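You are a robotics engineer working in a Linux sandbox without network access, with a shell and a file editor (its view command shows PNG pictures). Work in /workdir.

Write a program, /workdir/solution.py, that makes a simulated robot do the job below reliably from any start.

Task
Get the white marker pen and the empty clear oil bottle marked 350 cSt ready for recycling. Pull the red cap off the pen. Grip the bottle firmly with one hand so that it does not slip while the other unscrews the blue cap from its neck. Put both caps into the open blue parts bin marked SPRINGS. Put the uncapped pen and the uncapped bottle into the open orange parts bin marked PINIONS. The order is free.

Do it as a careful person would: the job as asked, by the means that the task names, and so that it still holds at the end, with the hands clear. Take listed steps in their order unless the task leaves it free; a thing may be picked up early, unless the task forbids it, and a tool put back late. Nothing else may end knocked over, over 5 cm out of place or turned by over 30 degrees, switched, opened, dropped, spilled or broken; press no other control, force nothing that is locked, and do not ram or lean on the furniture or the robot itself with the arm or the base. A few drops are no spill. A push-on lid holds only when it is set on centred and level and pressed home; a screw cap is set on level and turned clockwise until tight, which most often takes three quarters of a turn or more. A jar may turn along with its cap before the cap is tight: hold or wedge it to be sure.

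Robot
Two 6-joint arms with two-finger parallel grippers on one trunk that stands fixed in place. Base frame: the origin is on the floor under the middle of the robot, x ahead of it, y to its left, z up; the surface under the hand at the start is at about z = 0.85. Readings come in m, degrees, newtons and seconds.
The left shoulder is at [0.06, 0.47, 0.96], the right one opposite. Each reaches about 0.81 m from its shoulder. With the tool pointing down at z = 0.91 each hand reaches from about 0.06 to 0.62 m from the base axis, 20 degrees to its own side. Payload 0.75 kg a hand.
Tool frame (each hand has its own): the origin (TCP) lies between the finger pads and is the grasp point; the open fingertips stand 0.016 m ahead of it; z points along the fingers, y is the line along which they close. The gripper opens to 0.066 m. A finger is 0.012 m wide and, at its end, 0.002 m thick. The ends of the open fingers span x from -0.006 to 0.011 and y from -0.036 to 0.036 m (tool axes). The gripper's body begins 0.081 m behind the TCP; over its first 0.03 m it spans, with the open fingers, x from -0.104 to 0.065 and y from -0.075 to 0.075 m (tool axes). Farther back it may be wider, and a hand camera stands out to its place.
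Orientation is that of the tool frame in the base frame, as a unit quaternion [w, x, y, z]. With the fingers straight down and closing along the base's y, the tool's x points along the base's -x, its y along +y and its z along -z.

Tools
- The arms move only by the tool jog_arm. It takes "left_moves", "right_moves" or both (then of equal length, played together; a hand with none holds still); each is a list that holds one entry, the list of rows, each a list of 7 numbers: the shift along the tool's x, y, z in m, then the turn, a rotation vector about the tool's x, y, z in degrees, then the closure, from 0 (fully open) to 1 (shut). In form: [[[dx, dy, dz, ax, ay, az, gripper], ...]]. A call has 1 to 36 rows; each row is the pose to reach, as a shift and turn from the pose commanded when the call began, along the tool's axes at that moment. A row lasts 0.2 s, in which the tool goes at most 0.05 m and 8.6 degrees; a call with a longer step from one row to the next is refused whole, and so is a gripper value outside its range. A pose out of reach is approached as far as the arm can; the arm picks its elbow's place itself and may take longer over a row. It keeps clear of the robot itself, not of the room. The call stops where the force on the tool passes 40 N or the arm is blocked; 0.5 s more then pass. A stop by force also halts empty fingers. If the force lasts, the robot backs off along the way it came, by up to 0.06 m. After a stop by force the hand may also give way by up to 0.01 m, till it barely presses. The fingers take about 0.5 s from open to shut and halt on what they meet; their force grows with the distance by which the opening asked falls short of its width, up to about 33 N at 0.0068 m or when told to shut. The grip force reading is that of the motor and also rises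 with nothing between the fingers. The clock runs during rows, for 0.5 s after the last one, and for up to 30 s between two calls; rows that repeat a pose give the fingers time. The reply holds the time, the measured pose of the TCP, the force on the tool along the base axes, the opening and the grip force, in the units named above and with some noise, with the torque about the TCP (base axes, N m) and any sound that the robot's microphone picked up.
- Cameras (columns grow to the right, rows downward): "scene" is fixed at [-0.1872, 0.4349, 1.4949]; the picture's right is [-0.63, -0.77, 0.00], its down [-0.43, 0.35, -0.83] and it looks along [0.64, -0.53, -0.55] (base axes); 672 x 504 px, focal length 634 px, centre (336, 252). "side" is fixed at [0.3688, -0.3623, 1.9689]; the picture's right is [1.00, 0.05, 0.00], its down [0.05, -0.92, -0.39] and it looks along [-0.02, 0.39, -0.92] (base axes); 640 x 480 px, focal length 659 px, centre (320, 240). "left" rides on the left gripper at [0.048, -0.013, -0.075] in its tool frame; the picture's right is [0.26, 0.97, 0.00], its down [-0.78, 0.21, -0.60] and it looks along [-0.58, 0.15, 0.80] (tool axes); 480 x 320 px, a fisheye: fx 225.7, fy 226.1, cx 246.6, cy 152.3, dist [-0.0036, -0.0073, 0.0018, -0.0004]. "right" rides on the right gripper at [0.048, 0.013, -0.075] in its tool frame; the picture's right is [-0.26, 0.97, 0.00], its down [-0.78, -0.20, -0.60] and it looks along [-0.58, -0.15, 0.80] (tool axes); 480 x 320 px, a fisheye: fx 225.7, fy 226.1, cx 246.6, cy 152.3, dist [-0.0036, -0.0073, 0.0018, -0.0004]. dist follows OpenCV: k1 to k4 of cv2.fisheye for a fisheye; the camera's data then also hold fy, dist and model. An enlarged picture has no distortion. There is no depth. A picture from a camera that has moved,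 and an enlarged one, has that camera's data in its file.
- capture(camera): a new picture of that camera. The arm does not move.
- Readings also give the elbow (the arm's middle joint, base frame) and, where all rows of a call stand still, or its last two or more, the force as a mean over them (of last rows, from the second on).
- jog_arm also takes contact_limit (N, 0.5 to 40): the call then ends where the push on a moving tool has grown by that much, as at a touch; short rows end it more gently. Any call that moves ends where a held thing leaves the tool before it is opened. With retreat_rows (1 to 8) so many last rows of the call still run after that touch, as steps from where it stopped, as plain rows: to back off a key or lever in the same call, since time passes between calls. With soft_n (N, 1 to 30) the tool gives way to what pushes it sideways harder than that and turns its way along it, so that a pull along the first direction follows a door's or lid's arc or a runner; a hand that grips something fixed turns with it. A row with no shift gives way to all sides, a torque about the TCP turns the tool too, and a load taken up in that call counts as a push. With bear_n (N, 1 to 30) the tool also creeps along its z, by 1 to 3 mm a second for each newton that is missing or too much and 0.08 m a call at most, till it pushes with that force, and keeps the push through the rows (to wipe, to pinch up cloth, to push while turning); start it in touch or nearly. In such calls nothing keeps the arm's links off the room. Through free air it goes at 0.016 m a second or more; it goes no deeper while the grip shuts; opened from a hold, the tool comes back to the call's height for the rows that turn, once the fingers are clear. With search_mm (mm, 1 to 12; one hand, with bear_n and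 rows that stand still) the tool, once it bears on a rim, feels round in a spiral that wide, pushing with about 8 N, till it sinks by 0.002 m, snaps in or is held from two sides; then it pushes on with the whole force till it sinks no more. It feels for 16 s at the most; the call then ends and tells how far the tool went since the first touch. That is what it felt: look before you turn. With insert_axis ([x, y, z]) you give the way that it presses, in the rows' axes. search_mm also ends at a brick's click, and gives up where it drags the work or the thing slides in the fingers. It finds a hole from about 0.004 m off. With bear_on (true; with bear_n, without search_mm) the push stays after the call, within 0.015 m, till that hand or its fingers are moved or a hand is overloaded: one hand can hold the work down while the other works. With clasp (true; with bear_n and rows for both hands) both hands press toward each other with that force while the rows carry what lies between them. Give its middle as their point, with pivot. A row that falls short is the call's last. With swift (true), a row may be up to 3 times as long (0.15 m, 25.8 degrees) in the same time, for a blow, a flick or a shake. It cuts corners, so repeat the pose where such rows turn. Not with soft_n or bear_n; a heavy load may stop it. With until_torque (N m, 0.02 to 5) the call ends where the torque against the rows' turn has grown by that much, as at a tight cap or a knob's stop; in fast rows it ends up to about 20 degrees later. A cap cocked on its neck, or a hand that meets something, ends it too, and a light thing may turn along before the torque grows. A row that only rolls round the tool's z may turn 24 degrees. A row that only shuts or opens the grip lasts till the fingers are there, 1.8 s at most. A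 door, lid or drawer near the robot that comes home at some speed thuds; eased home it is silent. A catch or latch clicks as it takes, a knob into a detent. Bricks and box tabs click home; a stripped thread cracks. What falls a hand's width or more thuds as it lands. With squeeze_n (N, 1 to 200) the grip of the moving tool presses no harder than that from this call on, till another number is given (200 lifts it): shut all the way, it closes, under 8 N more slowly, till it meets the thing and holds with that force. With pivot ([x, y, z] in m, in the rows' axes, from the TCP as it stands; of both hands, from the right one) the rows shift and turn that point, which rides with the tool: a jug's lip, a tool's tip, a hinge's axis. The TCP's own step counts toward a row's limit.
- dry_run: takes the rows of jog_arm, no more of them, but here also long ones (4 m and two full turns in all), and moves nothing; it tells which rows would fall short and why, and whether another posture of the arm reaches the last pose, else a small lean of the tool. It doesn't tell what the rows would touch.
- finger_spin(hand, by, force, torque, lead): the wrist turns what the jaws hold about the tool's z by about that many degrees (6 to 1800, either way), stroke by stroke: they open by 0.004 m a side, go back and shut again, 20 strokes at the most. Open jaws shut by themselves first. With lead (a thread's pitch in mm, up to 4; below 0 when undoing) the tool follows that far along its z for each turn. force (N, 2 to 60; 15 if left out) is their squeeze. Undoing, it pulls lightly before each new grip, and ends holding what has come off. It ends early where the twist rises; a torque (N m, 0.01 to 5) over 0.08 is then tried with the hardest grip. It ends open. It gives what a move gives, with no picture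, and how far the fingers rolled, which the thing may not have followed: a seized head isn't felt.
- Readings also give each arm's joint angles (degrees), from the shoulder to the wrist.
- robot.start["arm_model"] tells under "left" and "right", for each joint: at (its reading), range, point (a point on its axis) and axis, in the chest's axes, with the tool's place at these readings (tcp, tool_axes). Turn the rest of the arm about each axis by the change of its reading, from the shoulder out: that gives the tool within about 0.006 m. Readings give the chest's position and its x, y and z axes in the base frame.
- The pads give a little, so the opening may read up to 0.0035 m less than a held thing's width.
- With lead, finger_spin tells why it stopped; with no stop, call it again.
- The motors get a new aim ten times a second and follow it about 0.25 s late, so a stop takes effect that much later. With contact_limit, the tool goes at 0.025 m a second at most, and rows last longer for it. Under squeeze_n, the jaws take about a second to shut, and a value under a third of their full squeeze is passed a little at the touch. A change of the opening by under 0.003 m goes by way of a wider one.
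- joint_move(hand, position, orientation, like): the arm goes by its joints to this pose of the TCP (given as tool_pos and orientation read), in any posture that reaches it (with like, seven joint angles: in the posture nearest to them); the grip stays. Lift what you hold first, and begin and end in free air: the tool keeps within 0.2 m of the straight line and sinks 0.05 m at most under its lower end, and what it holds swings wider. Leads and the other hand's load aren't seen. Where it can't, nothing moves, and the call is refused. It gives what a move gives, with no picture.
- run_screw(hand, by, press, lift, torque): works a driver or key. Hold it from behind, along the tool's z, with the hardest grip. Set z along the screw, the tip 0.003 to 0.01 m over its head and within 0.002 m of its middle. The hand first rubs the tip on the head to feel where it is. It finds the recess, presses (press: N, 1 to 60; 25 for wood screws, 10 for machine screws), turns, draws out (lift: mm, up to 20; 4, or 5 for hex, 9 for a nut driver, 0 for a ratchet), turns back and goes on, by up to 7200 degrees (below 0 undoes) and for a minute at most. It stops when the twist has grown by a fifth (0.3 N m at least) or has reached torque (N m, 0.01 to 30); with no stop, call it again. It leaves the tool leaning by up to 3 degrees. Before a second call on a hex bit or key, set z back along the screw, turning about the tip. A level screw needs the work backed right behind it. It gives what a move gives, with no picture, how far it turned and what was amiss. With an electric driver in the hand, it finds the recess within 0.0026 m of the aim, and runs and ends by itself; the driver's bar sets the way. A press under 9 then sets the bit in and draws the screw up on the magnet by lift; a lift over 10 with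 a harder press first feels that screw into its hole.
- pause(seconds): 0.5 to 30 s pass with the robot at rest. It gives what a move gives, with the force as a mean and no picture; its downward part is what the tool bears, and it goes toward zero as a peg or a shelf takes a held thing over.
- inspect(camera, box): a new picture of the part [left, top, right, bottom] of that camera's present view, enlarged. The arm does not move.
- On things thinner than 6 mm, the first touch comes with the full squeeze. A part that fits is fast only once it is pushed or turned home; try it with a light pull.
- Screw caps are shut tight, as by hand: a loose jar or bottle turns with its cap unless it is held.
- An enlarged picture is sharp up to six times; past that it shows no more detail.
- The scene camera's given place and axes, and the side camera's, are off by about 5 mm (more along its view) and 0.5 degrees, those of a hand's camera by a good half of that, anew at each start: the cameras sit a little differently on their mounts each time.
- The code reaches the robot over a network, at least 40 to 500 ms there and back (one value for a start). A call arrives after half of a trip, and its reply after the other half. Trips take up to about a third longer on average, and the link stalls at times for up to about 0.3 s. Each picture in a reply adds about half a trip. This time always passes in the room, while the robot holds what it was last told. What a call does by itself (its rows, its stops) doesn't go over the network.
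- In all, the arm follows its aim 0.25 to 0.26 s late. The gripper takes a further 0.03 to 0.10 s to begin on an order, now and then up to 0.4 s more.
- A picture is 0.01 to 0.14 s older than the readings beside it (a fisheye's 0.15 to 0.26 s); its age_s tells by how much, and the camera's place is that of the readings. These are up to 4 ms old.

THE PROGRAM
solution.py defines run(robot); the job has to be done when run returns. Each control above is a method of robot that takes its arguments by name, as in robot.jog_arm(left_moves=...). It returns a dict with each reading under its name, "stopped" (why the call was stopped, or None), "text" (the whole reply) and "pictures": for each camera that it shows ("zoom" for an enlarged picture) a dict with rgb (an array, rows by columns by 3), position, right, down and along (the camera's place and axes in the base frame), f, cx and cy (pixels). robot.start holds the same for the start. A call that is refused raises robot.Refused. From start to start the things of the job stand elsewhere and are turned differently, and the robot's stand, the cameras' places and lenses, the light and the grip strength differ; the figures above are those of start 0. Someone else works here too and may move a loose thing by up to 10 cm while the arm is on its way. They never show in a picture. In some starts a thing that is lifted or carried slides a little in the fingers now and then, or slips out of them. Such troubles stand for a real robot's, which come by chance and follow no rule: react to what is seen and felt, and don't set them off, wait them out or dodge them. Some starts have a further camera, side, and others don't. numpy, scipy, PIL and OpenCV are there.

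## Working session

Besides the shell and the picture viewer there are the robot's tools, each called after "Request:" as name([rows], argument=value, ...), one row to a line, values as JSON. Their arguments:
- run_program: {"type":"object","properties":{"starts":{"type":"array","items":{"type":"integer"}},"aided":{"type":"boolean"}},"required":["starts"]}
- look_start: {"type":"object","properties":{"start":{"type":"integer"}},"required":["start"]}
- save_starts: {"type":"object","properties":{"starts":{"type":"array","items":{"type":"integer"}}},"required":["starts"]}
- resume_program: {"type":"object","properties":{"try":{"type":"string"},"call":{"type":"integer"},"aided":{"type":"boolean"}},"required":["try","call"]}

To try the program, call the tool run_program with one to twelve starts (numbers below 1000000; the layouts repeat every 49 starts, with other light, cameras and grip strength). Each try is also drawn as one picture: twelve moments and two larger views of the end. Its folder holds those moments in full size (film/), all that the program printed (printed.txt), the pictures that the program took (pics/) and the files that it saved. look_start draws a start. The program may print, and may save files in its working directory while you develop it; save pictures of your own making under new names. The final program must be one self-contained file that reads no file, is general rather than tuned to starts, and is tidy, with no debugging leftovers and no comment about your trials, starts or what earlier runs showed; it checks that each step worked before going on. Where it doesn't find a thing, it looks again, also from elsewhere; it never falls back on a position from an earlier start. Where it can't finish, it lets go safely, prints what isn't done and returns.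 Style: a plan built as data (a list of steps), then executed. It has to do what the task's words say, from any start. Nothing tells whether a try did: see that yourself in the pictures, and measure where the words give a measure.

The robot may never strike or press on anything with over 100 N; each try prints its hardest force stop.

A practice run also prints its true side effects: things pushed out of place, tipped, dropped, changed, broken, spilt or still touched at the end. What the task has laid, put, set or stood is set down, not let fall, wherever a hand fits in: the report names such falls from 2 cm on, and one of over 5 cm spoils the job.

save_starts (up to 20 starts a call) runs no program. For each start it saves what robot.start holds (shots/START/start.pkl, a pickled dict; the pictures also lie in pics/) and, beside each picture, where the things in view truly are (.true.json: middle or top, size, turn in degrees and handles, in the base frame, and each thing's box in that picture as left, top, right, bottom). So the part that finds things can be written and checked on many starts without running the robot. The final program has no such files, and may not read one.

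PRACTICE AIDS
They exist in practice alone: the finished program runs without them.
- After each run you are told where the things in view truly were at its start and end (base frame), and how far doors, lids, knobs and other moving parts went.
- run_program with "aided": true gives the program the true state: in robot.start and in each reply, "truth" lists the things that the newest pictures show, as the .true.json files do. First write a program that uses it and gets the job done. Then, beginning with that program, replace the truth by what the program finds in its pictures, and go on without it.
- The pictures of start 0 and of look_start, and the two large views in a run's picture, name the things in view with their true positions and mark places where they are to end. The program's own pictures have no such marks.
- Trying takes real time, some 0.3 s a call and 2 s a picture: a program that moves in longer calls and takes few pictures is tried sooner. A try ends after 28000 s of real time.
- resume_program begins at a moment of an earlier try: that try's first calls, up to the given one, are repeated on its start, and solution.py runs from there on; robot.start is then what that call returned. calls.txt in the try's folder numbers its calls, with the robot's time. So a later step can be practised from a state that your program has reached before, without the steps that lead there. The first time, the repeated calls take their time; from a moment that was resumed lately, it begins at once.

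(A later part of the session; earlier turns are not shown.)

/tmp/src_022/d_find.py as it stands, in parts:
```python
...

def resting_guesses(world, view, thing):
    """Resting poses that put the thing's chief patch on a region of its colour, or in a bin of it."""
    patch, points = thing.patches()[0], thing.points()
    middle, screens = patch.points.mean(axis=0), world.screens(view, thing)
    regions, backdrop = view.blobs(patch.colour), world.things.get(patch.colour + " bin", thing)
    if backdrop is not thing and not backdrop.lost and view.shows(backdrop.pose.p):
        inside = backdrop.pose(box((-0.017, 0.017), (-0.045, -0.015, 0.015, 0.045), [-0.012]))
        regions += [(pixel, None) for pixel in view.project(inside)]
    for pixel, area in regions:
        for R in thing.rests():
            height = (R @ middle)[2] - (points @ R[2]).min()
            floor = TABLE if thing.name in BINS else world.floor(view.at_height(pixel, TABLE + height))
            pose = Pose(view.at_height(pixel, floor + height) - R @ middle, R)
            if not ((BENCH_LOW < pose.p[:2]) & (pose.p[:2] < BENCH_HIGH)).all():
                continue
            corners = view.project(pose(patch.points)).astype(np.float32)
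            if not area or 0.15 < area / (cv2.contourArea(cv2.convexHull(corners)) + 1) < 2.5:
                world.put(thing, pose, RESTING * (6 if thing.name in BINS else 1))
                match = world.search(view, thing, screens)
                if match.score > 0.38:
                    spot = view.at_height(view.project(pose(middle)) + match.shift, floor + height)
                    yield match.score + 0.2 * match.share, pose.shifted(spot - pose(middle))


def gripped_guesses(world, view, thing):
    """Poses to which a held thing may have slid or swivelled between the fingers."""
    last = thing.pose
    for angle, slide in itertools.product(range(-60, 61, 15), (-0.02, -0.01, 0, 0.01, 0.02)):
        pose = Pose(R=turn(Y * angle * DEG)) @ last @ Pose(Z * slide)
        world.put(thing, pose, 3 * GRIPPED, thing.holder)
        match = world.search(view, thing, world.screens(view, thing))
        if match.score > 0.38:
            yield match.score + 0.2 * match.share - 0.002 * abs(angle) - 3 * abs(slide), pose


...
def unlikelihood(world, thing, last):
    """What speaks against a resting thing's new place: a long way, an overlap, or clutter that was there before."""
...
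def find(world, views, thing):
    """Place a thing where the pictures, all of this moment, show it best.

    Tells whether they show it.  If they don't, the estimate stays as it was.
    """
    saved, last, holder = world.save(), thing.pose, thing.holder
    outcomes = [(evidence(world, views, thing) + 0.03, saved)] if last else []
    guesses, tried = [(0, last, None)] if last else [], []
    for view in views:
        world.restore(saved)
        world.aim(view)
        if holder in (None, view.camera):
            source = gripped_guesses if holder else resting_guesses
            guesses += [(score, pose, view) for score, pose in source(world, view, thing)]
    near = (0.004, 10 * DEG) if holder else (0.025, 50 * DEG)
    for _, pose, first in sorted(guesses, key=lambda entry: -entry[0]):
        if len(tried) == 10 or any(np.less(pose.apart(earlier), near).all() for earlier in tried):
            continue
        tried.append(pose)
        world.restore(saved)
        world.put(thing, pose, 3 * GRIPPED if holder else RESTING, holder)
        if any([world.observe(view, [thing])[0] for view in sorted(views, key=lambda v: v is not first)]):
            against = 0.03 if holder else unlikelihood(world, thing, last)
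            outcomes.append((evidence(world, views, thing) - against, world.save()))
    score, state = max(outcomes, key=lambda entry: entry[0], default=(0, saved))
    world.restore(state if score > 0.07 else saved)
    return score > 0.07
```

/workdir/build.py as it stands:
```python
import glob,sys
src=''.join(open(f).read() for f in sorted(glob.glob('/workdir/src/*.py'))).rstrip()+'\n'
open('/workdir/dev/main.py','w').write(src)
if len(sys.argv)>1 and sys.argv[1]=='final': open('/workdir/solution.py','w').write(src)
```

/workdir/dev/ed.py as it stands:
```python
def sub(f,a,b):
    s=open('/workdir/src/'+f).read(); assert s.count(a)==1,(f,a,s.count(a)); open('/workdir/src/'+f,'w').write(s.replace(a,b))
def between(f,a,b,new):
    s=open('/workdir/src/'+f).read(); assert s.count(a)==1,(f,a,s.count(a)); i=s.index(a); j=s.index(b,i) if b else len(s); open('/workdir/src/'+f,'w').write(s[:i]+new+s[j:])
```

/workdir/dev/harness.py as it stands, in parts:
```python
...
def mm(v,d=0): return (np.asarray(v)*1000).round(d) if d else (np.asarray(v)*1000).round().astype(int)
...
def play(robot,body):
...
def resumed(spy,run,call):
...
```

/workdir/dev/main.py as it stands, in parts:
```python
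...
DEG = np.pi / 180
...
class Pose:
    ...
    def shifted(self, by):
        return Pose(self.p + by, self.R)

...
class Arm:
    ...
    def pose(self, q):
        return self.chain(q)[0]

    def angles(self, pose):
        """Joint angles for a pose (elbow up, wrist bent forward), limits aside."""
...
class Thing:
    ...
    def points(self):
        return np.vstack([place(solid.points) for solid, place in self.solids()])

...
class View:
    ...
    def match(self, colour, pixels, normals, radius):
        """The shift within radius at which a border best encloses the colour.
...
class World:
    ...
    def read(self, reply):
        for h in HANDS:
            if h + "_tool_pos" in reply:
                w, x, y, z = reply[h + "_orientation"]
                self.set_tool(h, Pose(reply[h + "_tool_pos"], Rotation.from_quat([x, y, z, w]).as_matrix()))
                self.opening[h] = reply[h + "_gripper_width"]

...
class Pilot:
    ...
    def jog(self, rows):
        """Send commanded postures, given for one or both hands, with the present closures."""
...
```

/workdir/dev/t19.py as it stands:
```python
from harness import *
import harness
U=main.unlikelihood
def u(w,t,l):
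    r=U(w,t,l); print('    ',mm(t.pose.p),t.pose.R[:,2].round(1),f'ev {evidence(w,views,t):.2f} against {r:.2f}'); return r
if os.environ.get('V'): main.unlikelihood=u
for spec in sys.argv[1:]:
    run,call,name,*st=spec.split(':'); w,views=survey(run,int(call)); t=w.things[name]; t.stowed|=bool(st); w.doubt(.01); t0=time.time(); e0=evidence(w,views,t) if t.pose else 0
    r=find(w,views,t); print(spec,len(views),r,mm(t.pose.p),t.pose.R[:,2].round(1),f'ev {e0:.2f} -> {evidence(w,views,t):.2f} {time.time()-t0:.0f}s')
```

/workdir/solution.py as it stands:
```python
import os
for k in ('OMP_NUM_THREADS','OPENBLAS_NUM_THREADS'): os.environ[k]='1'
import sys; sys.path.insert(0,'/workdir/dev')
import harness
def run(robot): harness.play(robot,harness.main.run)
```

View /tmp/m.png

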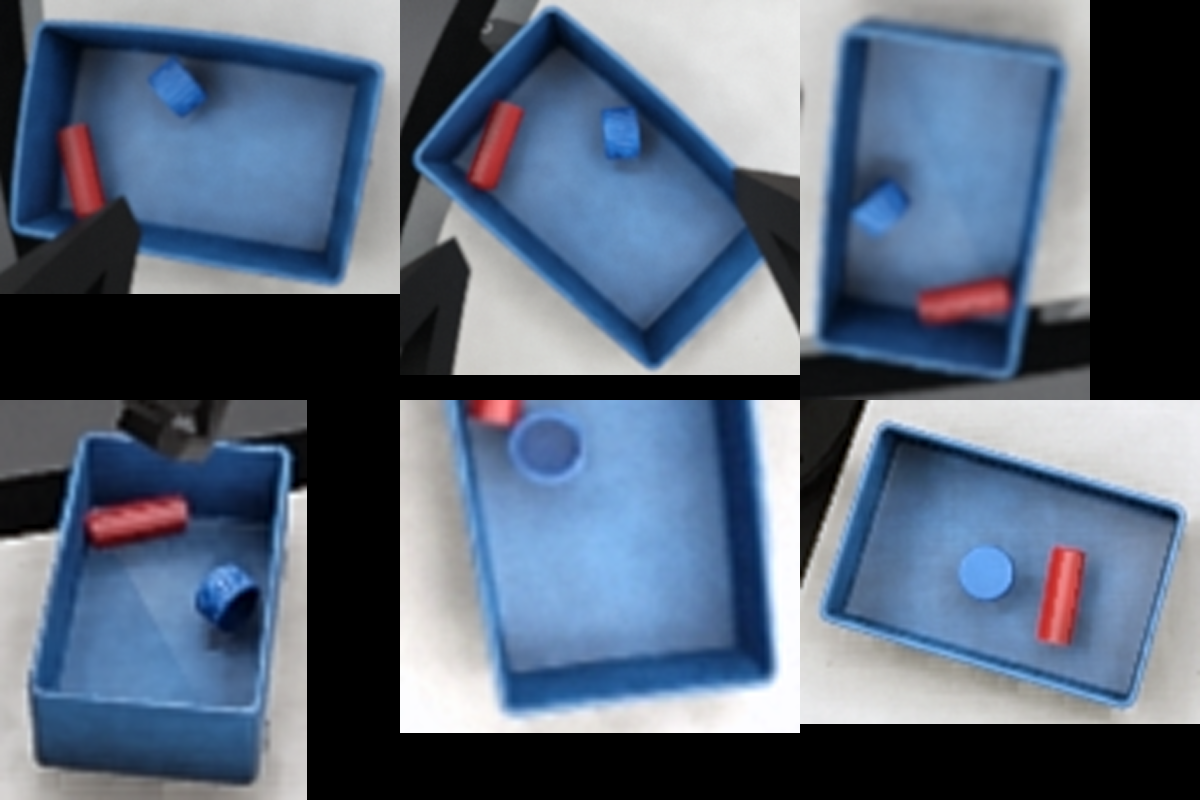

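```bash
cd /workdir/dev && export OMP_NUM_THREADS=1 && python3 - <<'E'
from ed import *
sub('d_find.py','''def resting_guesses(world, view, thing):''','''def resting_guesses(world, view, thing, last):''')
sub('d_find.py','''                    yield match.score + 0.2 * match.share, pose.shifted(spot - pose(middle))
''','''                    thing.pose = pose.shifted(spot - pose(middle))
                    yield match.score + 0.2 * match.share - unlikelihood(world, thing, last), thing.pose
''')
sub('d_find.py','''def gripped_guesses(world, view, thing):
    """Poses to which a held thing may have slid or swivelled between the fingers."""
    last = thing.pose
    for angle, slide in itertools.product(range(-60, 61, 15), (-0.02, -0.01, 0, 0.01, 0.02)):
''','''def gripped_guesses(world, view, thing, last):
    """Poses to which a held thing may have slid or swivelled between the fingers."""
    slides = np.linspace(-0.35, 0.35, 9) * np.ptp(thing.points()[:, 2])
    for angle, slide in itertools.product(range(-60, 61, 15), slides):
''')
sub('d_find.py','source(world, view, thing)]','source(world, view, thing, last)]')
sub('d_find.py','[(0, last, None)]','[(0.4, last, None)]')
E
cd .. && python3 build.py && cd dev && V=1 python3 t19.py "024_start34:149:blue cap" "024_start34:145:blue cap" "024_start34:166:blue cap"; grep -n "FIND blue cap" ../runs/021_start18/log.txt | head -3; grep -B9 "FIND blue cap" ../runs/021_start18/log.txt | grep "^[0-9]" | head -12 | cut -c1-60
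```

```text
     [ 580 -213  863] [1. 0. 0.] ev 0.04 against 0.42
     [ 577 -215  863] [0.9 0.3 0. ] ev 0.00 against 0.41
     [ 577 -216  863] [0.8 0.6 0. ] ev -0.02 against 0.41
     [ 575 -217  863] [0.2 1.  0. ] ev 0.05 against 0.27
     [ 577 -213  863] [-0.2  1.   0. ] ev 0.09 against 0.37
     [ 578 -213  863] [-0.5  0.9  0. ] ev 0.03 against 0.36
     [ 578 -213  863] [-0.8  0.6  0. ] ev 0.01 against 0.28
     [ 579 -212  863] [-0.9  0.3  0. ] ev 0.01 against 0.25
     [ 578 -215  863] [-1.  0.  0.] ev 0.04 against 0.24
     [ 578 -214  863] [-0.9 -0.3  0. ] ev 0.01 against 0.25
     [ 578 -213  863] [-0.8 -0.6  0. ] ev -0.01 against 0.24
     [ 576 -216  863] [-0.5 -0.9  0. ] ev -0.01 against 0.21
     [ 576 -216  863] [-0.2 -1.   0. ] ev 0.05 against 0.20
     [ 578 -215  863] [ 0.2 -1.   0. ] ev 0.10 against 0.42
     [ 578 -212  863] [ 0.5 -0.9  0. ] ev 0.01 against 0.41
     [ 581 -212  863] [ 0.8 -0.6  0. ] ev -0.00 against 0.42
     [ 580 -213  863] [ 0.9 -0.3  0. ] ev 0.03 against 0.42
     [ 582 -216  858] [0. 0. 1.] ev 0.05 against 0.42
     [305 -50 866] [0.9 0.3 0. ] ev 0.01 against 0.00
     [305 -48 866] [0.9 0.3 0. ] ev 0.04 against 0.00
     [303 -49 866] [-0.9 -0.3  0. ] ev 0.05 against 0.00
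     [303 -49 861] [0. 0. 1.] ev -0.05 against 0.00
     [621 455 863] [1. 0. 0.] ev 0.03 against 0.69
     [622 457 863] [0.9 0.3 0. ] ev 0.06 against 0.69
     [615 455 863] [0.8 0.6 0. ] ev 0.02 against 0.69
     [616 454 863] [0.5 0.9 0. ] ev -0.02 against 0.69
     [617 457 863] [0.2 1.  0. ] ev 0.01 against 0.69
     [618 457 863] [-0.2  1.   0. ] ev 0.01 against 0.69
     [619 457 863] [-0.5  0.9  0. ] ev -0.01 against 0.69
     [616 457 863] [-0.8  0.6  0. ] ev -0.00 against 0.69
     [617 505 863] [-0.9  0.3  0. ] ev 0.07 against 0.42
     [620 456 863] [-1.  0.  0.] ev 0.05 against 0.69
     [619 457 863] [-0.9 -0.3  0. ] ev 0.05 against 0.69
     [619 505 863] [-0.8 -0.6  0. ] ev 0.07 against 0.42
     [619 505 863] [-0.5 -0.9  0. ] ev 0.04 against 0.42
     [618 505 863] [-0.2 -1.   0. ] ev 0.06 against 0.42
     [617 459 863] [ 0.2 -1.   0. ] ev 0.02 against 0.69
     [619 456 863] [ 0.5 -0.9  0. ] ev 0.00 against 0.69
     [615 458 863] [ 0.8 -0.6  0. ] ev -0.01 against 0.69
     [618 501 863] [ 0.9 -0.3  0. ] ev 0.07 against 0.42
     [617 461 858] [0. 0. 1.] ev -0.01 against 0.69
     [613 258 863] [1. 0. 0.] ev 0.24 against 0.55
     [613 257 863] [0.9 0.3 0. ] ev 0.21 against 0.55
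     [613 256 863] [0.8 0.6 0. ] ev 0.11 against 0.55
     [611 257 863] [0.5 0.9 0. ] ev 0.13 against 0.55
     [612 257 863] [0.2 1.  0. ] ev 0.14 against 0.55
     [613 257 863] [-0.2  1.   0. ] ev 0.19 against 0.55
     [610 256 863] [-0.5  0.9  0. ] ev 0.15 against 0.55
     [614 258 863] [-0.8  0.6  0. ] ev 0.09 against 0.55
     [611 258 863] [-0.9  0.3  0. ] ev 0.15 against 0.55
     [611 256 863] [-1.  0.  0.] ev 0.23 against 0.55
     [611 257 863] [-0.9 -0.3  0. ] ev 0.20 against 0.55
     [613 258 863] [-0.8 -0.6  0. ] ev 0.11 against 0.55
     [612 256 863] [-0.5 -0.9  0. ] ev 0.08 against 0.55
     [611 256 863] [-0.2 -1.   0. ] ev 0.14 against 0.55
     [611 256 863] [ 0.2 -1.   0. ] ev 0.20 against 0.55
     [610 256 863] [ 0.5 -0.9  0. ] ev 0.17 against 0.55
     [612 257 863] [ 0.8 -0.6  0. ] ev 0.06 against 0.55
     [612 256 863] [ 0.9 -0.3  0. ] ev 0.15 against 0.55
     [608 260 858] [0. 0. 1.] ev 0.11 against 0.55
     [612 218 863] [1. 0. 0.] ev 0.14 against 0.53
     [609 219 863] [0.9 0.3 0. ] ev 0.16 against 0.52
     [610 218 863] [0.8 0.6 0. ] ev 0.08 against 0.52
     [608 219 863] [0.5 0.9 0. ] ev 0.05 against 0.52
     [608 216 863] [0.2 1.  0. ] ev 0.08 against 0.52
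     [609 219 863] [-0.2  1.   0. ] ev 0.13 against 0.52
     [607 218 863] [-0.5  0.9  0. ] ev 0.11 against 0.52
     [607 218 863] [-0.8  0.6  0. ] ev 0.07 against 0.52
     [608 219 863] [-0.9  0.3  0. ] ev 0.13 against 0.52
     [610 218 863] [-1.  0.  0.] ev 0.17 against 0.52
     [610 219 863] [-0.9 -0.3  0. ] ev 0.16 against 0.53
     [609 217 863] [-0.8 -0.6  0. ] ev 0.06 against 0.52
     [611 255 863] [-0.5 -0.9  0. ] ev 0.10 against 0.55
     [610 255 863] [-0.2 -1.   0. ] ev 0.14 against 0.55
     [610 255 863] [ 0.2 -1.   0. ] ev 0.20 against 0.55
     [610 219 863] [ 0.5 -0.9  0. ] ev 0.14 against 0.52
     [609 219 863] [ 0.8 -0.6  0. ] ev 0.08 against 0.52
     [612 219 863] [ 0.9 -0.3  0. ] ev 0.10 against 0.53
     [604 221 858] [0. 0. 1.] ev 0.11 against 0.52
     [ 604 -145  863] [1. 0. 0.] ev 0.02 against 0.41
     [ 605 -143  863] [0.9 0.3 0. ] ev 0.03 against 0.41
     [ 605 -144  863] [0.8 0.6 0. ] ev -0.03 against 0.41
     [ 591 -143  863] [-0.5  0.9  0. ] ev -0.01 against 0.40
     [ 606 -145  863] [-0.9  0.3  0. ] ev 0.01 against 0.42
     [ 591 -146  863] [-1.  0.  0.] ev 0.01 against 0.39
     [ 604 -143  863] [-0.9 -0.3  0. ] ev 0.03 against 0.41
     [ 604 -142  863] [-0.8 -0.6  0. ] ev -0.03 against 0.41
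     [ 595 -143  863] [ 0.5 -0.9  0. ] ev -0.02 against 0.37
     [ 607 -144  863] [ 0.9 -0.3  0. ] ev 0.04 against 0.42
     [ 593 -144  858] [0. 0. 1.] ev 0.01 against 0.32
     [305 -46 866] [0.9 0.3 0. ] ev 0.03 against 0.00
     [306 -46 866] [-0.8  0.6  0. ] ev -0.25 against 0.00
     [306 -46 866] [-0.9 -0.3  0. ] ev 0.01 against 0.00
     [301 -47 861] [0. 0. 1.] ev -0.11 against 0.00
     [307 -48 866] [1. 0. 0.] ev -0.23 against 0.00
     [304 -49 866] [0.8 0.6 0. ] ev 0.00 against 0.00
     [305 -45 866] [-0.8  0.6  0. ] ev -0.26 against 0.00
     [305 -48 866] [-0.9 -0.3  0. ] ev 0.13 against 0.00
     [307 -49 866] [ 0.8 -0.6  0. ] ev -0.24 against 0.00
     [304 -48 866] [0.8 0.6 0. ] ev 0.00 against 0.00
     [305 -47 866] [-0.9 -0.3  0. ] ev 0.03 against 0.00
     [307 -48 866] [ 0.8 -0.6  0. ] ev -0.25 against 0.00
     [585 229 863] [1. 0. 0.] ev 0.16 against 0.22
     [588 278 863] [0.9 0.3 0. ] ev 0.19 against 0.29
     [585 277 863] [0.5 0.9 0. ] ev 0.08 against 0.25
     [586 232 863] [0.2 1.  0. ] ev 0.09 against 0.22
     [586 232 863] [-0.2  1.   0. ] ev 0.15 against 0.22
     [588 276 863] [-0.5  0.9  0. ] ev 0.16 against 0.26
     [588 277 863] [-0.8  0.6  0. ] ev 0.09 against 0.26
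     [585 233 863] [-0.9  0.3  0. ] ev 0.12 against 0.22
     [587 229 863] [-1.  0.  0.] ev 0.21 against 0.22
     [583 229 863] [-0.9 -0.3  0. ] ev 0.15 against 0.22
     [586 276 863] [-0.5 -0.9  0. ] ev 0.08 against 0.25
     [585 276 863] [-0.2 -1.   0. ] ev 0.14 against 0.25
     [584 231 863] [ 0.2 -1.   0. ] ev 0.13 against 0.22
     [587 276 863] [ 0.5 -0.9  0. ] ev 0.13 against 0.28
     [590 276 863] [ 0.8 -0.6  0. ] ev 0.09 against 0.28
     [586 230 863] [ 0.9 -0.3  0. ] ev 0.12 against 0.22
     [594 272 858] [0. 0. 1.] ev 0.11 against 0.40
     [608 481 863] [1. 0. 0.] ev 0.03 against 0.70
     [612 482 863] [0.9 0.3 0. ] ev 0.08 against 0.70
     [615 443 863] [0.8 0.6 0. ] ev 0.01 against 0.68
     [616 443 863] [0.5 0.9 0. ] ev -0.03 against 0.68
     [613 442 863] [0.2 1.  0. ] ev -0.00 against 0.68
     [614 442 863] [-0.2  1.   0. ] ev 0.01 against 0.68
     [610 482 863] [-0.5  0.9  0. ] ev 0.01 against 0.70
     [612 480 863] [-0.8  0.6  0. ] ev 0.04 against 0.70
     [609 479 863] [-0.9  0.3  0. ] ev 0.04 against 0.68
     [625 443 863] [-1.  0.  0.] ev 0.05 against 0.68
     [609 481 863] [-0.9 -0.3  0. ] ev 0.07 against 0.64
     [611 479 863] [-0.8 -0.6  0. ] ev 0.03 against 0.70
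     [613 442 863] [-0.5 -0.9  0. ] ev -0.03 against 0.55
     [627 439 863] [-0.2 -1.   0. ] ev -0.01 against 0.64
     [615 443 863] [ 0.2 -1.   0. ] ev 0.02 against 0.68
     [611 481 863] [ 0.5 -0.9  0. ] ev 0.02 against 0.70
     [610 480 863] [ 0.8 -0.6  0. ] ev 0.04 against 0.70
     [610 479 863] [ 0.9 -0.3  0. ] ev 0.04 against 0.70
     [615 478 858] [0. 0. 1.] ev 0.00 against 0.70
     [306 -48 866] [ 0.9  0.5 -0. ] ev 0.20 against 0.00
     [305 -48 866] [-0.9 -0.5  0. ] ev 0.21 against 0.00
     [306 -47 866] [-0.7  0.7  0. ] ev -0.31 against 0.00
     [ 578 -215  863] [-1. -0.  0.] ev 0.04 against 0.25
     [307 -48 866] [ 0.7 -0.7 -0. ] ev -0.27 against 0.00
     [609 256 863] [-1.  -0.1 -0. ] ev 0.27 against 0.55
     [609 255 863] [ 0.2 -1.  -0. ] ev 0.22 against 0.55
     [610 256 863] [ 1. -0.  0.] ev 0.26 against 0.55
     [609 256 863] [-0.2  1.   0. ] ev 0.21 against 0.55
024_start34:149:blue cap 3 True [305 -48 866] [-0.9 -0.5  0. ] ev -0.55 -> 0.21 3s
     [307 -47 861] [0. 0. 1.] ev -0.08 against 0.00
     [303 -49 866] [0.9 0.3 0. ] ev 0.09 against 0.00
     [302 -48 866] [-0.9 -0.3  0. ] ev 0.05 against 0.00
     [622 457 863] [1. 0. 0.] ev 0.03 against 0.69
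     [622 456 863] [0.9 0.3 0. ] ev 0.02 against 0.69
     [616 454 863] [0.8 0.6 0. ] ev 0.01 against 0.69
     [616 454 863] [0.5 0.9 0. ] ev -0.01 against 0.69
     [618 456 863] [0.2 1.  0. ] ev -0.00 against 0.69
     [618 456 863] [-0.2  1.   0. ] ev 0.02 against 0.69
     [619 457 863] [-0.5  0.9  0. ] ev -0.02 against 0.69
     [616 456 863] [-0.8  0.6  0. ] ev -0.01 against 0.69
     [617 457 863] [-0.9  0.3  0. ] ev 0.01 against 0.69
     [620 456 863] [-1.  0.  0.] ev 0.05 against 0.69
     [622 454 863] [-0.9 -0.3  0. ] ev 0.02 against 0.69
     [615 454 863] [-0.8 -0.6  0. ] ev 0.01 against 0.69
     [616 507 863] [-0.5 -0.9  0. ] ev 0.04 against 0.42
     [617 455 863] [-0.2 -1.   0. ] ev -0.00 against 0.69
     [617 458 863] [ 0.2 -1.   0. ] ev 0.03 against 0.69
     [619 455 863] [ 0.5 -0.9  0. ] ev -0.02 against 0.69
     [616 457 863] [ 0.8 -0.6  0. ] ev -0.03 against 0.69
     [618 454 863] [ 0.9 -0.3  0. ] ev 0.01 against 0.69
     [614 463 858] [0. 0. 1.] ev 0.00 against 0.69
     [613 258 863] [1. 0. 0.] ev 0.24 against 0.55
     [613 257 863] [0.9 0.3 0. ] ev 0.20 against 0.55
     [613 256 863] [0.8 0.6 0. ] ev 0.10 against 0.55
     [611 257 863] [0.5 0.9 0. ] ev 0.11 against 0.55
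     [612 257 863] [0.2 1.  0. ] ev 0.14 against 0.55
     [613 257 863] [-0.2  1.   0. ] ev 0.21 against 0.55
     [610 256 863] [-0.5  0.9  0. ] ev 0.15 against 0.55
     [614 258 863] [-0.8  0.6  0. ] ev 0.08 against 0.55
     [611 258 863] [-0.9  0.3  0. ] ev 0.16 against 0.55
     [611 256 863] [-1.  0.  0.] ev 0.23 against 0.55
     [611 257 863] [-0.9 -0.3  0. ] ev 0.19 against 0.55
     [613 258 863] [-0.8 -0.6  0. ] ev 0.10 against 0.55
     [612 256 863] [-0.5 -0.9  0. ] ev 0.09 against 0.55
     [611 257 863] [-0.2 -1.   0. ] ev 0.14 against 0.55
     [611 257 863] [ 0.2 -1.   0. ] ev 0.21 against 0.55
     [610 256 863] [ 0.5 -0.9  0. ] ev 0.15 against 0.55
     [609 256 863] [ 0.8 -0.6  0. ] ev 0.07 against 0.55
     [612 256 863] [ 0.9 -0.3  0. ] ev 0.15 against 0.55
     [608 260 858] [0. 0. 1.] ev 0.11 against 0.55
     [611 218 863] [1. 0. 0.] ev 0.14 against 0.53
     [609 219 863] [0.9 0.3 0. ] ev 0.13 against 0.52
     [609 218 863] [0.8 0.6 0. ] ev 0.08 against 0.52
     [610 217 863] [0.5 0.9 0. ] ev 0.04 against 0.52
     [608 216 863] [0.2 1.  0. ] ev 0.07 against 0.52
     [609 219 863] [-0.2  1.   0. ] ev 0.13 against 0.52
     [607 218 863] [-0.5  0.9  0. ] ev 0.09 against 0.52
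     [607 218 863] [-0.8  0.6  0. ] ev 0.07 against 0.52
     [608 219 863] [-0.9  0.3  0. ] ev 0.11 against 0.52
     [610 218 863] [-1.  0.  0.] ev 0.18 against 0.52
     [610 219 863] [-0.9 -0.3  0. ] ev 0.15 against 0.53
     [610 220 863] [-0.8 -0.6  0. ] ev 0.06 against 0.53
     [611 255 863] [-0.5 -0.9  0. ] ev 0.08 against 0.55
     [610 255 863] [-0.2 -1.   0. ] ev 0.15 against 0.55
     [609 255 863] [ 0.2 -1.   0. ] ev 0.21 against 0.55
     [609 219 863] [ 0.5 -0.9  0. ] ev 0.11 against 0.52
     [609 218 863] [ 0.8 -0.6  0. ] ev 0.06 against 0.52
     [612 221 863] [ 0.9 -0.3  0. ] ev 0.12 against 0.53
     [604 221 858] [0. 0. 1.] ev 0.11 against 0.52
     [ 606 -146  863] [1. 0. 0.] ev 0.03 against 0.42
     [ 604 -144  863] [0.9 0.3 0. ] ev 0.03 against 0.41
     [ 603 -141  863] [0.8 0.6 0. ] ev -0.05 against 0.41
     [ 590 -144  863] [-0.5  0.9  0. ] ev 0.02 against 0.40
     [ 621 -183  863] [-0.8  0.6  0. ] ev -0.01 against 0.44
     [ 606 -143  863] [-0.9  0.3  0. ] ev -0.00 against 0.42
     [ 591 -144  863] [-1.  0.  0.] ev 0.04 against 0.37
     [ 603 -143  863] [-0.9 -0.3  0. ] ev 0.02 against 0.41
     [ 603 -143  863] [-0.8 -0.6  0. ] ev -0.05 against 0.41
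     [ 592 -143  863] [ 0.5 -0.9  0. ] ev 0.03 against 0.30
     [ 607 -144  863] [ 0.8 -0.6  0. ] ev -0.04 against 0.42
     [ 594 -145  863] [ 0.9 -0.3  0. ] ev 0.01 against 0.27
     [ 592 -145  858] [0. 0. 1.] ev 0.04 against 0.30
     [305 -46 866] [0.9 0.3 0. ] ev 0.06 against 0.00
     [306 -46 866] [-0.8  0.6  0. ] ev -0.24 against 0.00
     [305 -46 866] [-0.9 -0.3  0. ] ev 0.09 against 0.00
     [305 -48 866] [-0.8 -0.6  0. ] ev -0.07 against 0.00
     [301 -47 861] [0. 0. 1.] ev -0.07 against 0.00
     [305 -45 866] [-0.8  0.6  0. ] ev -0.22 against 0.00
     [305 -48 866] [-0.9 -0.3  0. ] ev 0.04 against 0.00
     [307 -49 866] [ 0.8 -0.6  0. ] ev -0.23 against 0.00
     [304 -48 866] [0.8 0.6 0. ] ev -0.07 against 0.00
     [307 -48 866] [-0.5  0.9  0. ] ev -0.22 against 0.00
     [305 -49 866] [-0.9  0.3  0. ] ev -0.28 against 0.00
     [304 -47 866] [-0.9 -0.3  0. ] ev 0.10 against 0.00
     [307 -48 866] [ 0.8 -0.6  0. ] ev -0.20 against 0.00
     [300 -48 861] [0. 0. 1.] ev -0.12 against 0.00
     [588 278 863] [1. 0. 0.] ev 0.23 against 0.28
     [588 277 863] [0.9 0.3 0. ] ev 0.17 against 0.30
     [586 275 863] [0.5 0.9 0. ] ev 0.10 against 0.25
     [590 276 863] [0.2 1.  0. ] ev 0.15 against 0.27
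     [587 275 863] [-0.2  1.   0. ] ev 0.18 against 0.27
     [588 275 863] [-0.5  0.9  0. ] ev 0.15 against 0.27
     [589 276 863] [-0.8  0.6  0. ] ev 0.10 against 0.26
     [589 276 863] [-0.9  0.3  0. ] ev 0.16 against 0.26
     [582 232 863] [-1.  0.  0.] ev 0.19 against 0.22
     [589 278 863] [-0.9 -0.3  0. ] ev 0.17 against 0.28
     [589 275 863] [-0.2 -1.   0. ] ev 0.14 against 0.27
     [588 275 863] [ 0.2 -1.   0. ] ev 0.20 against 0.29
     [587 275 863] [ 0.5 -0.9  0. ] ev 0.16 against 0.28
     [590 275 863] [ 0.8 -0.6  0. ] ev 0.10 against 0.29
     [590 274 863] [ 0.9 -0.3  0. ] ev 0.17 against 0.29
     [594 271 858] [0. 0. 1.] ev 0.11 against 0.44
     [616 444 863] [1. 0. 0.] ev 0.04 against 0.68
     [616 443 863] [0.9 0.3 0. ] ev 0.03 against 0.68
     [616 443 863] [0.8 0.6 0. ] ev 0.03 against 0.68
     [617 442 863] [0.5 0.9 0. ] ev -0.01 against 0.68
     [618 442 863] [0.2 1.  0. ] ev 0.01 against 0.68
     [618 442 863] [-0.2  1.   0. ] ev 0.04 against 0.68
     [617 445 863] [-0.5  0.9  0. ] ev -0.02 against 0.68
     [615 445 863] [-0.8  0.6  0. ] ev -0.03 against 0.68
     [615 446 863] [-0.9  0.3  0. ] ev 0.01 against 0.68
     [617 443 863] [-1.  0.  0.] ev 0.03 against 0.68
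     [610 481 863] [-0.9 -0.3  0. ] ev 0.04 against 0.68
     [616 445 863] [-0.8 -0.6  0. ] ev 0.01 against 0.68
     [618 442 863] [-0.5 -0.9  0. ] ev -0.01 against 0.68
     [617 443 863] [-0.2 -1.   0. ] ev 0.01 against 0.68
     [616 443 863] [ 0.2 -1.   0. ] ev 0.03 against 0.68
     [615 442 863] [ 0.5 -0.9  0. ] ev -0.00 against 0.68
     [616 446 863] [ 0.8 -0.6  0. ] ev -0.02 against 0.68
     [616 445 863] [ 0.9 -0.3  0. ] ev 0.01 against 0.68
     [622 440 858] [0. 0. 1.] ev -0.00 against 0.68
     [305 -48 866] [ 0.9  0.5 -0. ] ev 0.19 against 0.00
     [305 -48 866] [-0.9 -0.5  0. ] ev 0.17 against 0.00
     [306 -47 866] [-0.7  0.7  0. ] ev -0.23 against 0.00
     [307 -47 866] [ 0.7 -0.7 -0. ] ev -0.21 against 0.00
     [612 257 863] [-1.  0. -0.] ev 0.26 against 0.55
     [608 220 863] [-1. -0.  0.] ev 0.17 against 0.52
     [612 257 863] [ 1. -0.  0.] ev 0.25 against 0.55
     [610 259 863] [-1.  -0.1 -0. ] ev 0.26 against 0.55
     [611 258 863] [1.  0.1 0. ] ev 0.26 against 0.55
024_start34:145:blue cap 3 True [305 -48 866] [ 0.9  0.5 -0. ] ev -0.60 -> 0.19 3s
     [ 578 -147  863] [1. 0. 0.] ev 0.02 against 0.39
     [ 578 -148  863] [0.9 0.3 0. ] ev 0.02 against 0.39
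     [ 581 -154  863] [0.8 0.6 0. ] ev -0.03 against 0.40
     [ 580 -144  863] [0.5 0.9 0. ] ev -0.04 against 0.40
     [ 582 -142  863] [0.2 1.  0. ] ev -0.01 against 0.40
     [ 580 -152  863] [-0.2  1.   0. ] ev 0.05 against 0.40
     [ 579 -149  863] [-0.5  0.9  0. ] ev -0.02 against 0.40
     [ 580 -146  863] [-0.8  0.6  0. ] ev -0.06 against 0.33
     [ 580 -145  863] [-0.9  0.3  0. ] ev 0.00 against 0.35
     [ 580 -147  863] [-1.  0.  0.] ev 0.03 against 0.39
     [ 580 -146  863] [-0.9 -0.3  0. ] ev 0.02 against 0.37
     [ 579 -148  863] [-0.8 -0.6  0. ] ev -0.00 against 0.34
     [ 582 -145  863] [-0.5 -0.9  0. ] ev -0.03 against 0.40
     [ 582 -143  863] [-0.2 -1.   0. ] ev 0.02 against 0.40
     [ 579 -153  863] [ 0.2 -1.   0. ] ev 0.04 against 0.40
     [ 578 -150  863] [ 0.5 -0.9  0. ] ev -0.02 against 0.40
     [ 579 -146  863] [ 0.8 -0.6  0. ] ev -0.04 against 0.39
     [ 578 -147  863] [ 0.9 -0.3  0. ] ev 0.01 against 0.39
     [ 582 -145  858] [0. 0. 1.] ev 0.02 against 0.40
     [600 215 863] [1. 0. 0.] ev 0.20 against 0.52
     [600 214 863] [0.9 0.3 0. ] ev 0.16 against 0.52
     [599 218 863] [0.8 0.6 0. ] ev 0.11 against 0.52
     [600 217 863] [0.5 0.9 0. ] ev 0.13 against 0.52
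     [600 217 863] [0.2 1.  0. ] ev 0.13 against 0.52
     [599 241 863] [-0.2  1.   0. ] ev 0.24 against 0.51
     [599 218 863] [-0.5  0.9  0. ] ev 0.17 against 0.52
     [601 214 863] [-0.8  0.6  0. ] ev 0.11 against 0.52
     [598 215 863] [-0.9  0.3  0. ] ev 0.16 against 0.38
     [598 215 863] [-1.  0.  0.] ev 0.22 against 0.40
     [598 216 863] [-0.9 -0.3  0. ] ev 0.20 against 0.41
     [598 217 863] [-0.8 -0.6  0. ] ev 0.11 against 0.45
     [600 217 863] [-0.5 -0.9  0. ] ev 0.12 against 0.52
     [599 218 863] [-0.2 -1.   0. ] ev 0.15 against 0.52
     [599 240 863] [ 0.2 -1.   0. ] ev 0.25 against 0.45
     [601 217 863] [ 0.5 -0.9  0. ] ev 0.16 against 0.52
     [600 217 863] [ 0.8 -0.6  0. ] ev 0.12 against 0.52
     [600 216 863] [ 0.9 -0.3  0. ] ev 0.15 against 0.52
     [602 222 858] [0. 0. 1.] ev 0.16 against 0.52
     [617 495 863] [1. 0. 0.] ev 0.13 against 0.42
     [622 456 863] [0.9 0.3 0. ] ev 0.08 against 0.69
     [616 455 863] [0.8 0.6 0. ] ev 0.02 against 0.69
     [616 498 863] [0.5 0.9 0. ] ev 0.06 against 0.42
     [617 500 863] [0.2 1.  0. ] ev 0.05 against 0.42
     [618 500 863] [-0.2  1.   0. ] ev 0.00 against 0.42
     [619 457 863] [-0.5  0.9  0. ] ev 0.03 against 0.69
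     [620 501 863] [-0.8  0.6  0. ] ev 0.00 against 0.42
     [617 505 863] [-0.9  0.3  0. ] ev 0.00 against 0.42
     [620 456 863] [-1.  0.  0.] ev 0.08 against 0.69
     [620 457 863] [-0.9 -0.3  0. ] ev 0.07 against 0.69
     [620 504 863] [-0.8 -0.6  0. ] ev 0.00 against 0.42
     [619 505 863] [-0.5 -0.9  0. ] ev 0.00 against 0.42
     [618 505 863] [-0.2 -1.   0. ] ev 0.00 against 0.42
     [619 497 863] [ 0.2 -1.   0. ] ev 0.11 against 0.42
     [619 456 863] [ 0.5 -0.9  0. ] ev 0.02 against 0.69
     [619 502 863] [ 0.8 -0.6  0. ] ev 0.00 against 0.42
     [618 501 863] [ 0.9 -0.3  0. ] ev 0.00 against 0.42
     [614 463 858] [0. 0. 1.] ev 0.01 against 0.69
     [613 258 863] [1. 0. 0.] ev 0.27 against 0.55
     [613 257 863] [0.9 0.3 0. ] ev 0.24 against 0.55
     [613 256 863] [0.8 0.6 0. ] ev 0.14 against 0.55
     [611 257 863] [0.5 0.9 0. ] ev 0.17 against 0.55
     [612 257 863] [0.2 1.  0. ] ev 0.19 against 0.55
     [613 257 863] [-0.2  1.   0. ] ev 0.25 against 0.55
     [610 256 863] [-0.5  0.9  0. ] ev 0.19 against 0.55
     [614 258 863] [-0.8  0.6  0. ] ev 0.14 against 0.55
     [611 258 863] [-0.9  0.3  0. ] ev 0.18 against 0.55
     [612 258 863] [-1.  0.  0.] ev 0.26 against 0.55
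     [611 257 863] [-0.9 -0.3  0. ] ev 0.22 against 0.55
     [614 258 863] [-0.8 -0.6  0. ] ev 0.14 against 0.55
     [612 256 863] [-0.5 -0.9  0. ] ev 0.15 against 0.55
     [612 256 863] [-0.2 -1.   0. ] ev 0.20 against 0.55
     [611 256 863] [ 0.2 -1.   0. ] ev 0.24 against 0.55
     [610 256 863] [ 0.5 -0.9  0. ] ev 0.19 against 0.55
     [613 257 863] [ 0.8 -0.6  0. ] ev 0.12 against 0.55
     [612 256 863] [ 0.9 -0.3  0. ] ev 0.18 against 0.55
     [608 260 858] [0. 0. 1.] ev 0.17 against 0.55
     [612 218 863] [1. 0. 0.] ev 0.21 against 0.53
     [609 219 863] [0.9 0.3 0. ] ev 0.19 against 0.52
     [610 218 863] [0.8 0.6 0. ] ev 0.11 against 0.52
     [610 218 863] [0.5 0.9 0. ] ev 0.10 against 0.52
     [608 219 863] [0.2 1.  0. ] ev 0.15 against 0.52
     [609 219 863] [-0.2  1.   0. ] ev 0.18 against 0.52
     [607 218 863] [-0.5  0.9  0. ] ev 0.14 against 0.52
     [607 218 863] [-0.8  0.6  0. ] ev 0.13 against 0.52
     [608 219 863] [-0.9  0.3  0. ] ev 0.16 against 0.52
     [611 218 863] [-1.  0.  0.] ev 0.23 against 0.52
     [610 219 863] [-0.9 -0.3  0. ] ev 0.18 against 0.53
     [609 217 863] [-0.8 -0.6  0. ] ev 0.11 against 0.52
     [611 255 863] [-0.5 -0.9  0. ] ev 0.14 against 0.55
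     [611 255 863] [-0.2 -1.   0. ] ev 0.19 against 0.55
     [610 255 863] [ 0.2 -1.   0. ] ev 0.25 against 0.55
     [610 219 863] [ 0.5 -0.9  0. ] ev 0.17 against 0.52
     [609 218 863] [ 0.8 -0.6  0. ] ev 0.13 against 0.52
     [609 218 863] [ 0.9 -0.3  0. ] ev 0.15 against 0.52
     [605 221 858] [0. 0. 1.] ev 0.16 against 0.52
     [ 594 -145  863] [1. 0. 0.] ev 0.01 against 0.31
     [ 605 -143  863] [0.9 0.3 0. ] ev 0.03 against 0.41
     [ 604 -141  863] [0.8 0.6 0. ] ev -0.03 against 0.41
     [ 591 -144  863] [-0.5  0.9  0. ] ev -0.01 against 0.40
     [ 622 -183  863] [-0.8  0.6  0. ] ev -0.01 against 0.44
     [ 594 -145  863] [-0.9  0.3  0. ] ev -0.02 against 0.31
     [ 604 -144  863] [-1.  0.  0.] ev 0.02 against 0.41
     [ 604 -143  863] [-0.9 -0.3  0. ] ev 0.03 against 0.41
     [ 604 -143  863] [-0.8 -0.6  0. ] ev -0.03 against 0.41
     [ 593 -143  863] [ 0.5 -0.9  0. ] ev -0.02 against 0.30
     [ 594 -145  863] [ 0.9 -0.3  0. ] ev 0.02 against 0.29
     [ 593 -145  858] [0. 0. 1.] ev 0.01 against 0.31
     [305 -46 866] [0.9 0.3 0. ] ev 0.01 against 0.00
     [306 -46 866] [-0.8  0.6  0. ] ev -0.18 against 0.00
     [306 -46 866] [-0.9 -0.3  0. ] ev -0.02 against 0.00
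     [301 -47 861] [0. 0. 1.] ev -0.17 against 0.00
     [305 -45 866] [-0.8  0.6  0. ] ev -0.08 against 0.00
     [305 -48 866] [-0.9 -0.3  0. ] ev 0.02 against 0.00
     [307 -49 866] [ 0.8 -0.6  0. ] ev -0.15 against 0.00
     [307 -48 866] [-0.5  0.9  0. ] ev -0.16 against 0.00
     [305 -47 866] [-0.8  0.6  0. ] ev -0.15 against 0.00
     [305 -48 866] [-1.  0.  0.] ev -0.18 against 0.00
     [305 -47 866] [-0.9 -0.3  0. ] ev 0.03 against 0.00
     [307 -50 866] [ 0.5 -0.9  0. ] ev -0.13 against 0.00
     [307 -48 866] [ 0.8 -0.6  0. ] ev -0.15 against 0.00
     [586 225 863] [1. 0. 0.] ev 0.23 against 0.22
     [592 275 863] [0.9 0.3 0. ] ev 0.22 against 0.38
     [586 227 863] [0.2 1.  0. ] ev 0.15 against 0.22
     [587 227 863] [-0.2  1.   0. ] ev 0.16 against 0.22
     [592 273 863] [-0.5  0.9  0. ] ev 0.19 against 0.29
     [585 228 863] [-0.8  0.6  0. ] ev 0.14 against 0.22
     [590 224 863] [-0.9  0.3  0. ] ev 0.16 against 0.25
     [590 225 863] [-1.  0.  0.] ev 0.22 against 0.24
     [587 225 863] [-0.9 -0.3  0. ] ev 0.20 against 0.22
     [590 222 863] [-0.2 -1.   0. ] ev 0.15 against 0.27
     [587 227 863] [ 0.2 -1.   0. ] ev 0.17 against 0.22
     [587 227 863] [ 0.5 -0.9  0. ] ev 0.18 against 0.22
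     [586 226 863] [ 0.8 -0.6  0. ] ev 0.13 against 0.22
     [586 225 863] [ 0.9 -0.3  0. ] ev 0.15 against 0.22
     [598 269 858] [0. 0. 1.] ev 0.15 against 0.55
     [630 441 863] [1. 0. 0.] ev 0.08 against 0.59
     [630 441 863] [0.9 0.3 0. ] ev 0.06 against 0.59
     [622 441 863] [0.8 0.6 0. ] ev 0.04 against 0.68
     [631 439 863] [0.5 0.9 0. ] ev -0.03 against 0.68
     [632 439 863] [0.2 1.  0. ] ev -0.01 against 0.68
     [633 439 863] [-0.2  1.   0. ] ev 0.03 against 0.68
     [632 443 863] [-0.5  0.9  0. ] ev 0.01 against 0.68
     [623 445 863] [-0.8  0.6  0. ] ev -0.01 against 0.68
     [631 440 863] [-0.9  0.3  0. ] ev 0.02 against 0.68
     [631 441 863] [-1.  0.  0.] ev 0.06 against 0.68
     [631 441 863] [-0.9 -0.3  0. ] ev 0.08 against 0.68
     [624 440 863] [-0.8 -0.6  0. ] ev 0.03 against 0.68
     [628 439 863] [-0.5 -0.9  0. ] ev -0.01 against 0.68
     [633 436 863] [-0.2 -1.   0. ] ev -0.01 against 0.48
     [630 440 863] [ 0.2 -1.   0. ] ev 0.06 against 0.62
     [633 440 863] [ 0.5 -0.9  0. ] ev 0.02 against 0.49
     [623 441 863] [ 0.8 -0.6  0. ] ev -0.01 against 0.68
     [632 439 863] [ 0.9 -0.3  0. ] ev 0.01 against 0.48
     [637 437 858] [0. 0. 1.] ev 0.01 against 0.43
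     [306 -48 866] [ 0.9  0.5 -0. ] ev 0.06 against 0.00
     [305 -48 866] [-0.9 -0.5  0. ] ev 0.09 against 0.00
     [306 -47 866] [-0.7  0.7  0. ] ev -0.16 against 0.00
     [593 233 863] [ 0.1 -1.   0. ] ev 0.17 against 0.35
     [609 219 863] [-1. -0.  0.] ev 0.22 against 0.52
     [607 220 863] [-0.2  1.  -0. ] ev 0.18 against 0.52
     [307 -48 866] [ 0.7 -0.7 -0. ] ev -0.14 against 0.00
     [612 257 863] [1. 0. 0.] ev 0.26 against 0.55
024_start34:166:blue cap 3 True [305 -48 866] [-0.9 -0.5  0. ] ev -0.42 -> 0.09 4s
161:   FIND blue cap False 1s at [314 -59 866] z[ 0.1 -0.4  0.9] ev 0.00 moved [0 0 0]  err bottle[10  0  2] err blue cap[32 52  4]
188:   FIND blue cap False 2s at [314 -59 866] z[ 0.1 -0.4  0.9] ev 0.00 moved [0 0 0]  err blue cap[32 52  4]
196:   FIND blue cap False 2s at [314 -59 866] z[ 0.1 -0.4  0.9] ev 0.00 moved [0 0 0]  err blue cap[32 52  4]
89 recover>jaws R3 p[ 310  -60 1001] F[ 5  6 -3] w0.0 t177
90 recover>jaws R3 p[ 310  -60 1002] F[ 6 10 -1] w8.1 t179
91 stow>locate>look scene 
92 stow>locate>look left 
93 stow>locate>look right 
105 stow>look left 
106 stow>locate>look scene 
107 stow>locate>look left 
108 stow>locate>look right 
109 stow>locate>travel L15 p[ 363  579 1119] F[-12  -5 -12] 
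110 stow>locate>look left 
111 stow>locate>look scene 
```

```bash
cd /workdir && python3 build.py && awk 'length>115{print FILENAME": "FNR": "length}' src/*.py; python3 - <<'E'
import ast,re,collections
src=open('/workdir/dev/main.py').read(); tree=ast.parse(src)
names=collections.Counter(re.findall(r'\b\w+\b',src))
for n in ast.walk(tree):
    if isinstance(n,(ast.FunctionDef,ast.ClassDef)) and names[n.name]==1 and not n.name.startswith('__'): print('unused def',n.name)
    if isinstance(n,ast.Name) and isinstance(n.ctx,ast.Store) and names[n.id]==1: print('unused name',n.id,n.lineno)
    if isinstance(n,ast.Attribute) and isinstance(n.ctx,ast.Store) and names[n.attr]==1: print('unused attr',n.attr)
    if isinstance(n,ast.FunctionDef):
        st={x.id for x in ast.walk(n) if isinstance(x,ast.Name) and isinstance(x.ctx,ast.Store)}|{a.arg for a in n.args.args}
        ld={x.id for x in ast.walk(n) if isinstance(x,ast.Name) and isinstance(x.ctx,ast.Load)}
        if st-ld-{'_','self'}: print('unused local',n.name,st-ld)
print([n.name for n in ast.walk(tree) if isinstance(n,ast.FunctionDef) and not ast.get_docstring(n) and n.end_lineno-n.lineno>8])
E
grep -n -B2 -A2 "^# -----" dev/main.py | grep -c "^[0-9]*-$"
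```

```text
src/b_vision.py: 151: 118
src/b_vision.py: 162: 120
src/d_find.py: 71: 116
src/g_job.py: 88: 117
src/g_job.py: 233: 116
src/g_job.py: 312: 118
src/g_job.py: 413: 117
unused def run
['make_things', 'run', '__init__', '__init__', '__init__', 'score', 'score', 'uncap', 'stow']
29
```

```bash
cd /workdir && cat dev/exp.py | head -30; grep -n "fetch>check_load\|uncap>travel\|uncap>glide" runs/023_start27/log.txt | head -4 | cut -c1-120; cat > solution.py <<'E'
import os
for k in ('OMP_NUM_THREADS','OPENBLAS_NUM_THREADS'): os.environ[k]='1'
import sys; sys.path.insert(0,'/workdir/dev')
import harness
from harness import *
def body(spy):
    job=resumed(spy,'023_start27',CALL); w,p=job.world,job.pilot; h='right'; arm=w.arms[h]
    q0=p.aims[h].copy(); A=arm.pose(q0); qa=arm.angles(A.shifted(Z*.06)); qb=qa+np.array([-12,-8,8,10,-10,10])*DEG; qc=qa+np.array([-35,-5,5,10,-10,10])*DEG
    def to(q): p.jog({h:list(np.linspace(p.aims[h],q,10)[1:])+[q]}); return w.q[h].copy()
    def probe(tag):
        to(qb); a=to(qa); c=to(qc); print(tag,'lag a',((qa-a)/DEG).round(2),'c',((qc-c)/DEG).round(2),mm(arm.pose(a).p),mm(arm.pose(c).p))
    probe('before'); probe('again'); to(qa)
    r=spy.jog_arm(right_moves=[[[0]*6+[1]]*2],squeeze_n=1); print(r['right_gripper_width'],r['right_grasp_force'])
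    for amp in (.05,.1,.14):
        rows=[[0,0,-amp*(k%2==0),0,0,0,1] for k in range(8)]
        r=spy.jog_arm(right_moves=[rows],swift=True); w.read(r); print(amp,r['stopped'],r['right_gripper_width'])
        if r['stopped']: print(r['text'][:900]); break
    else:
        rows=[[0,0,0,0,0,0,1-.0175/.066]]+[[0,0,-.04*k,0,0,0,1-.0175/.066] for k in range(1,4)]
        r=spy.jog_arm(right_moves=[rows]); w.read(r); print('loose',r['stopped'],r['right_gripper_width']); return
    p.aims[h]=w.q[h].copy(); print('stop at',mm(arm.pose(w.q[h]).p),'from',mm(arm.pose(qa).p)); probe('after'); probe('again')
CALL=16
def run(robot): harness.play(robot,body)
E
sed -n 14,18p runs/023_start27/calls.txt
```

```text
import numpy as np,pickle
from kin import *
np.set_printoptions(precision=4,suppress=True,linewidth=160)
class X:
    def __init__(s,robot):
        s.r=robot; s.last=robot.start; s.grip={'left':0.,'right':0.}; s.log=[]
    def pose(s,h): return np.array(s.last[h+'_tool_pos']),q2R(s.last[h+'_orientation'])
    def call(s,name,**k):
        r=getattr(s.r,name)(**k)
        if 'left_tool_pos' in r: s.last=r
        s.log.append((name,k,r)); return r
    def go(s,h,p,R=None,g=None,step=0.04,hold=1,**k):
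        p0,R0=s.pose(h); R=R0 if R is None else R
        d=R0.T@(np.array(p)-p0); w=np.degrees(logm(R0.T@R))
        n=int(max(1,np.ceil(np.linalg.norm(d)/step),np.ceil(np.linalg.norm(w)/8)))
        if g is not None: s.grip[h]=g
        rows=[[*map(float,d*min(i,n)/n),*map(float,w*min(i,n)/n),s.grip[h]] for i in range(1,n+1+hold)]
        r=s.call('jog_arm',**{h+'_moves':[rows]},**k)
        p1,R1=s.pose(h)
        print('go',h,np.array(p),'err mm',(p1-p)*1000,'deg',np.degrees(logm(R1@R.T)),'t',r['clock'],r['stopped'],'F',r[h+'_ft_force'],'w',r[h+'_gripper_width'],'q',r[h+'_joint angles'])
        return r
    def save(s): pickle.dump(s.log,open('log.pkl','wb'))
DOWN=np.diag([-1.,1,-1])
31:12 uncap>fetch>check_load>look right 
34:13 uncap>travel R11 p[355 -80 949] F[-12 -11  -2] w15.6 t37
35:14 uncap>glide R3 p[355 -80 948] F[-12 -11  -2] w15.6 t39
122:68 uncap>fetch>check_load>look left 
14 38.6 s jog_arm
15 38.6 s capture
16 42.9 s jog_arm
17 42.9 s capture
18 43.2 s capture
```

```bash
cd /workdir && sed -i 's/^CALL=16/CALL=15/' solution.py
```

```text
(no output)
```

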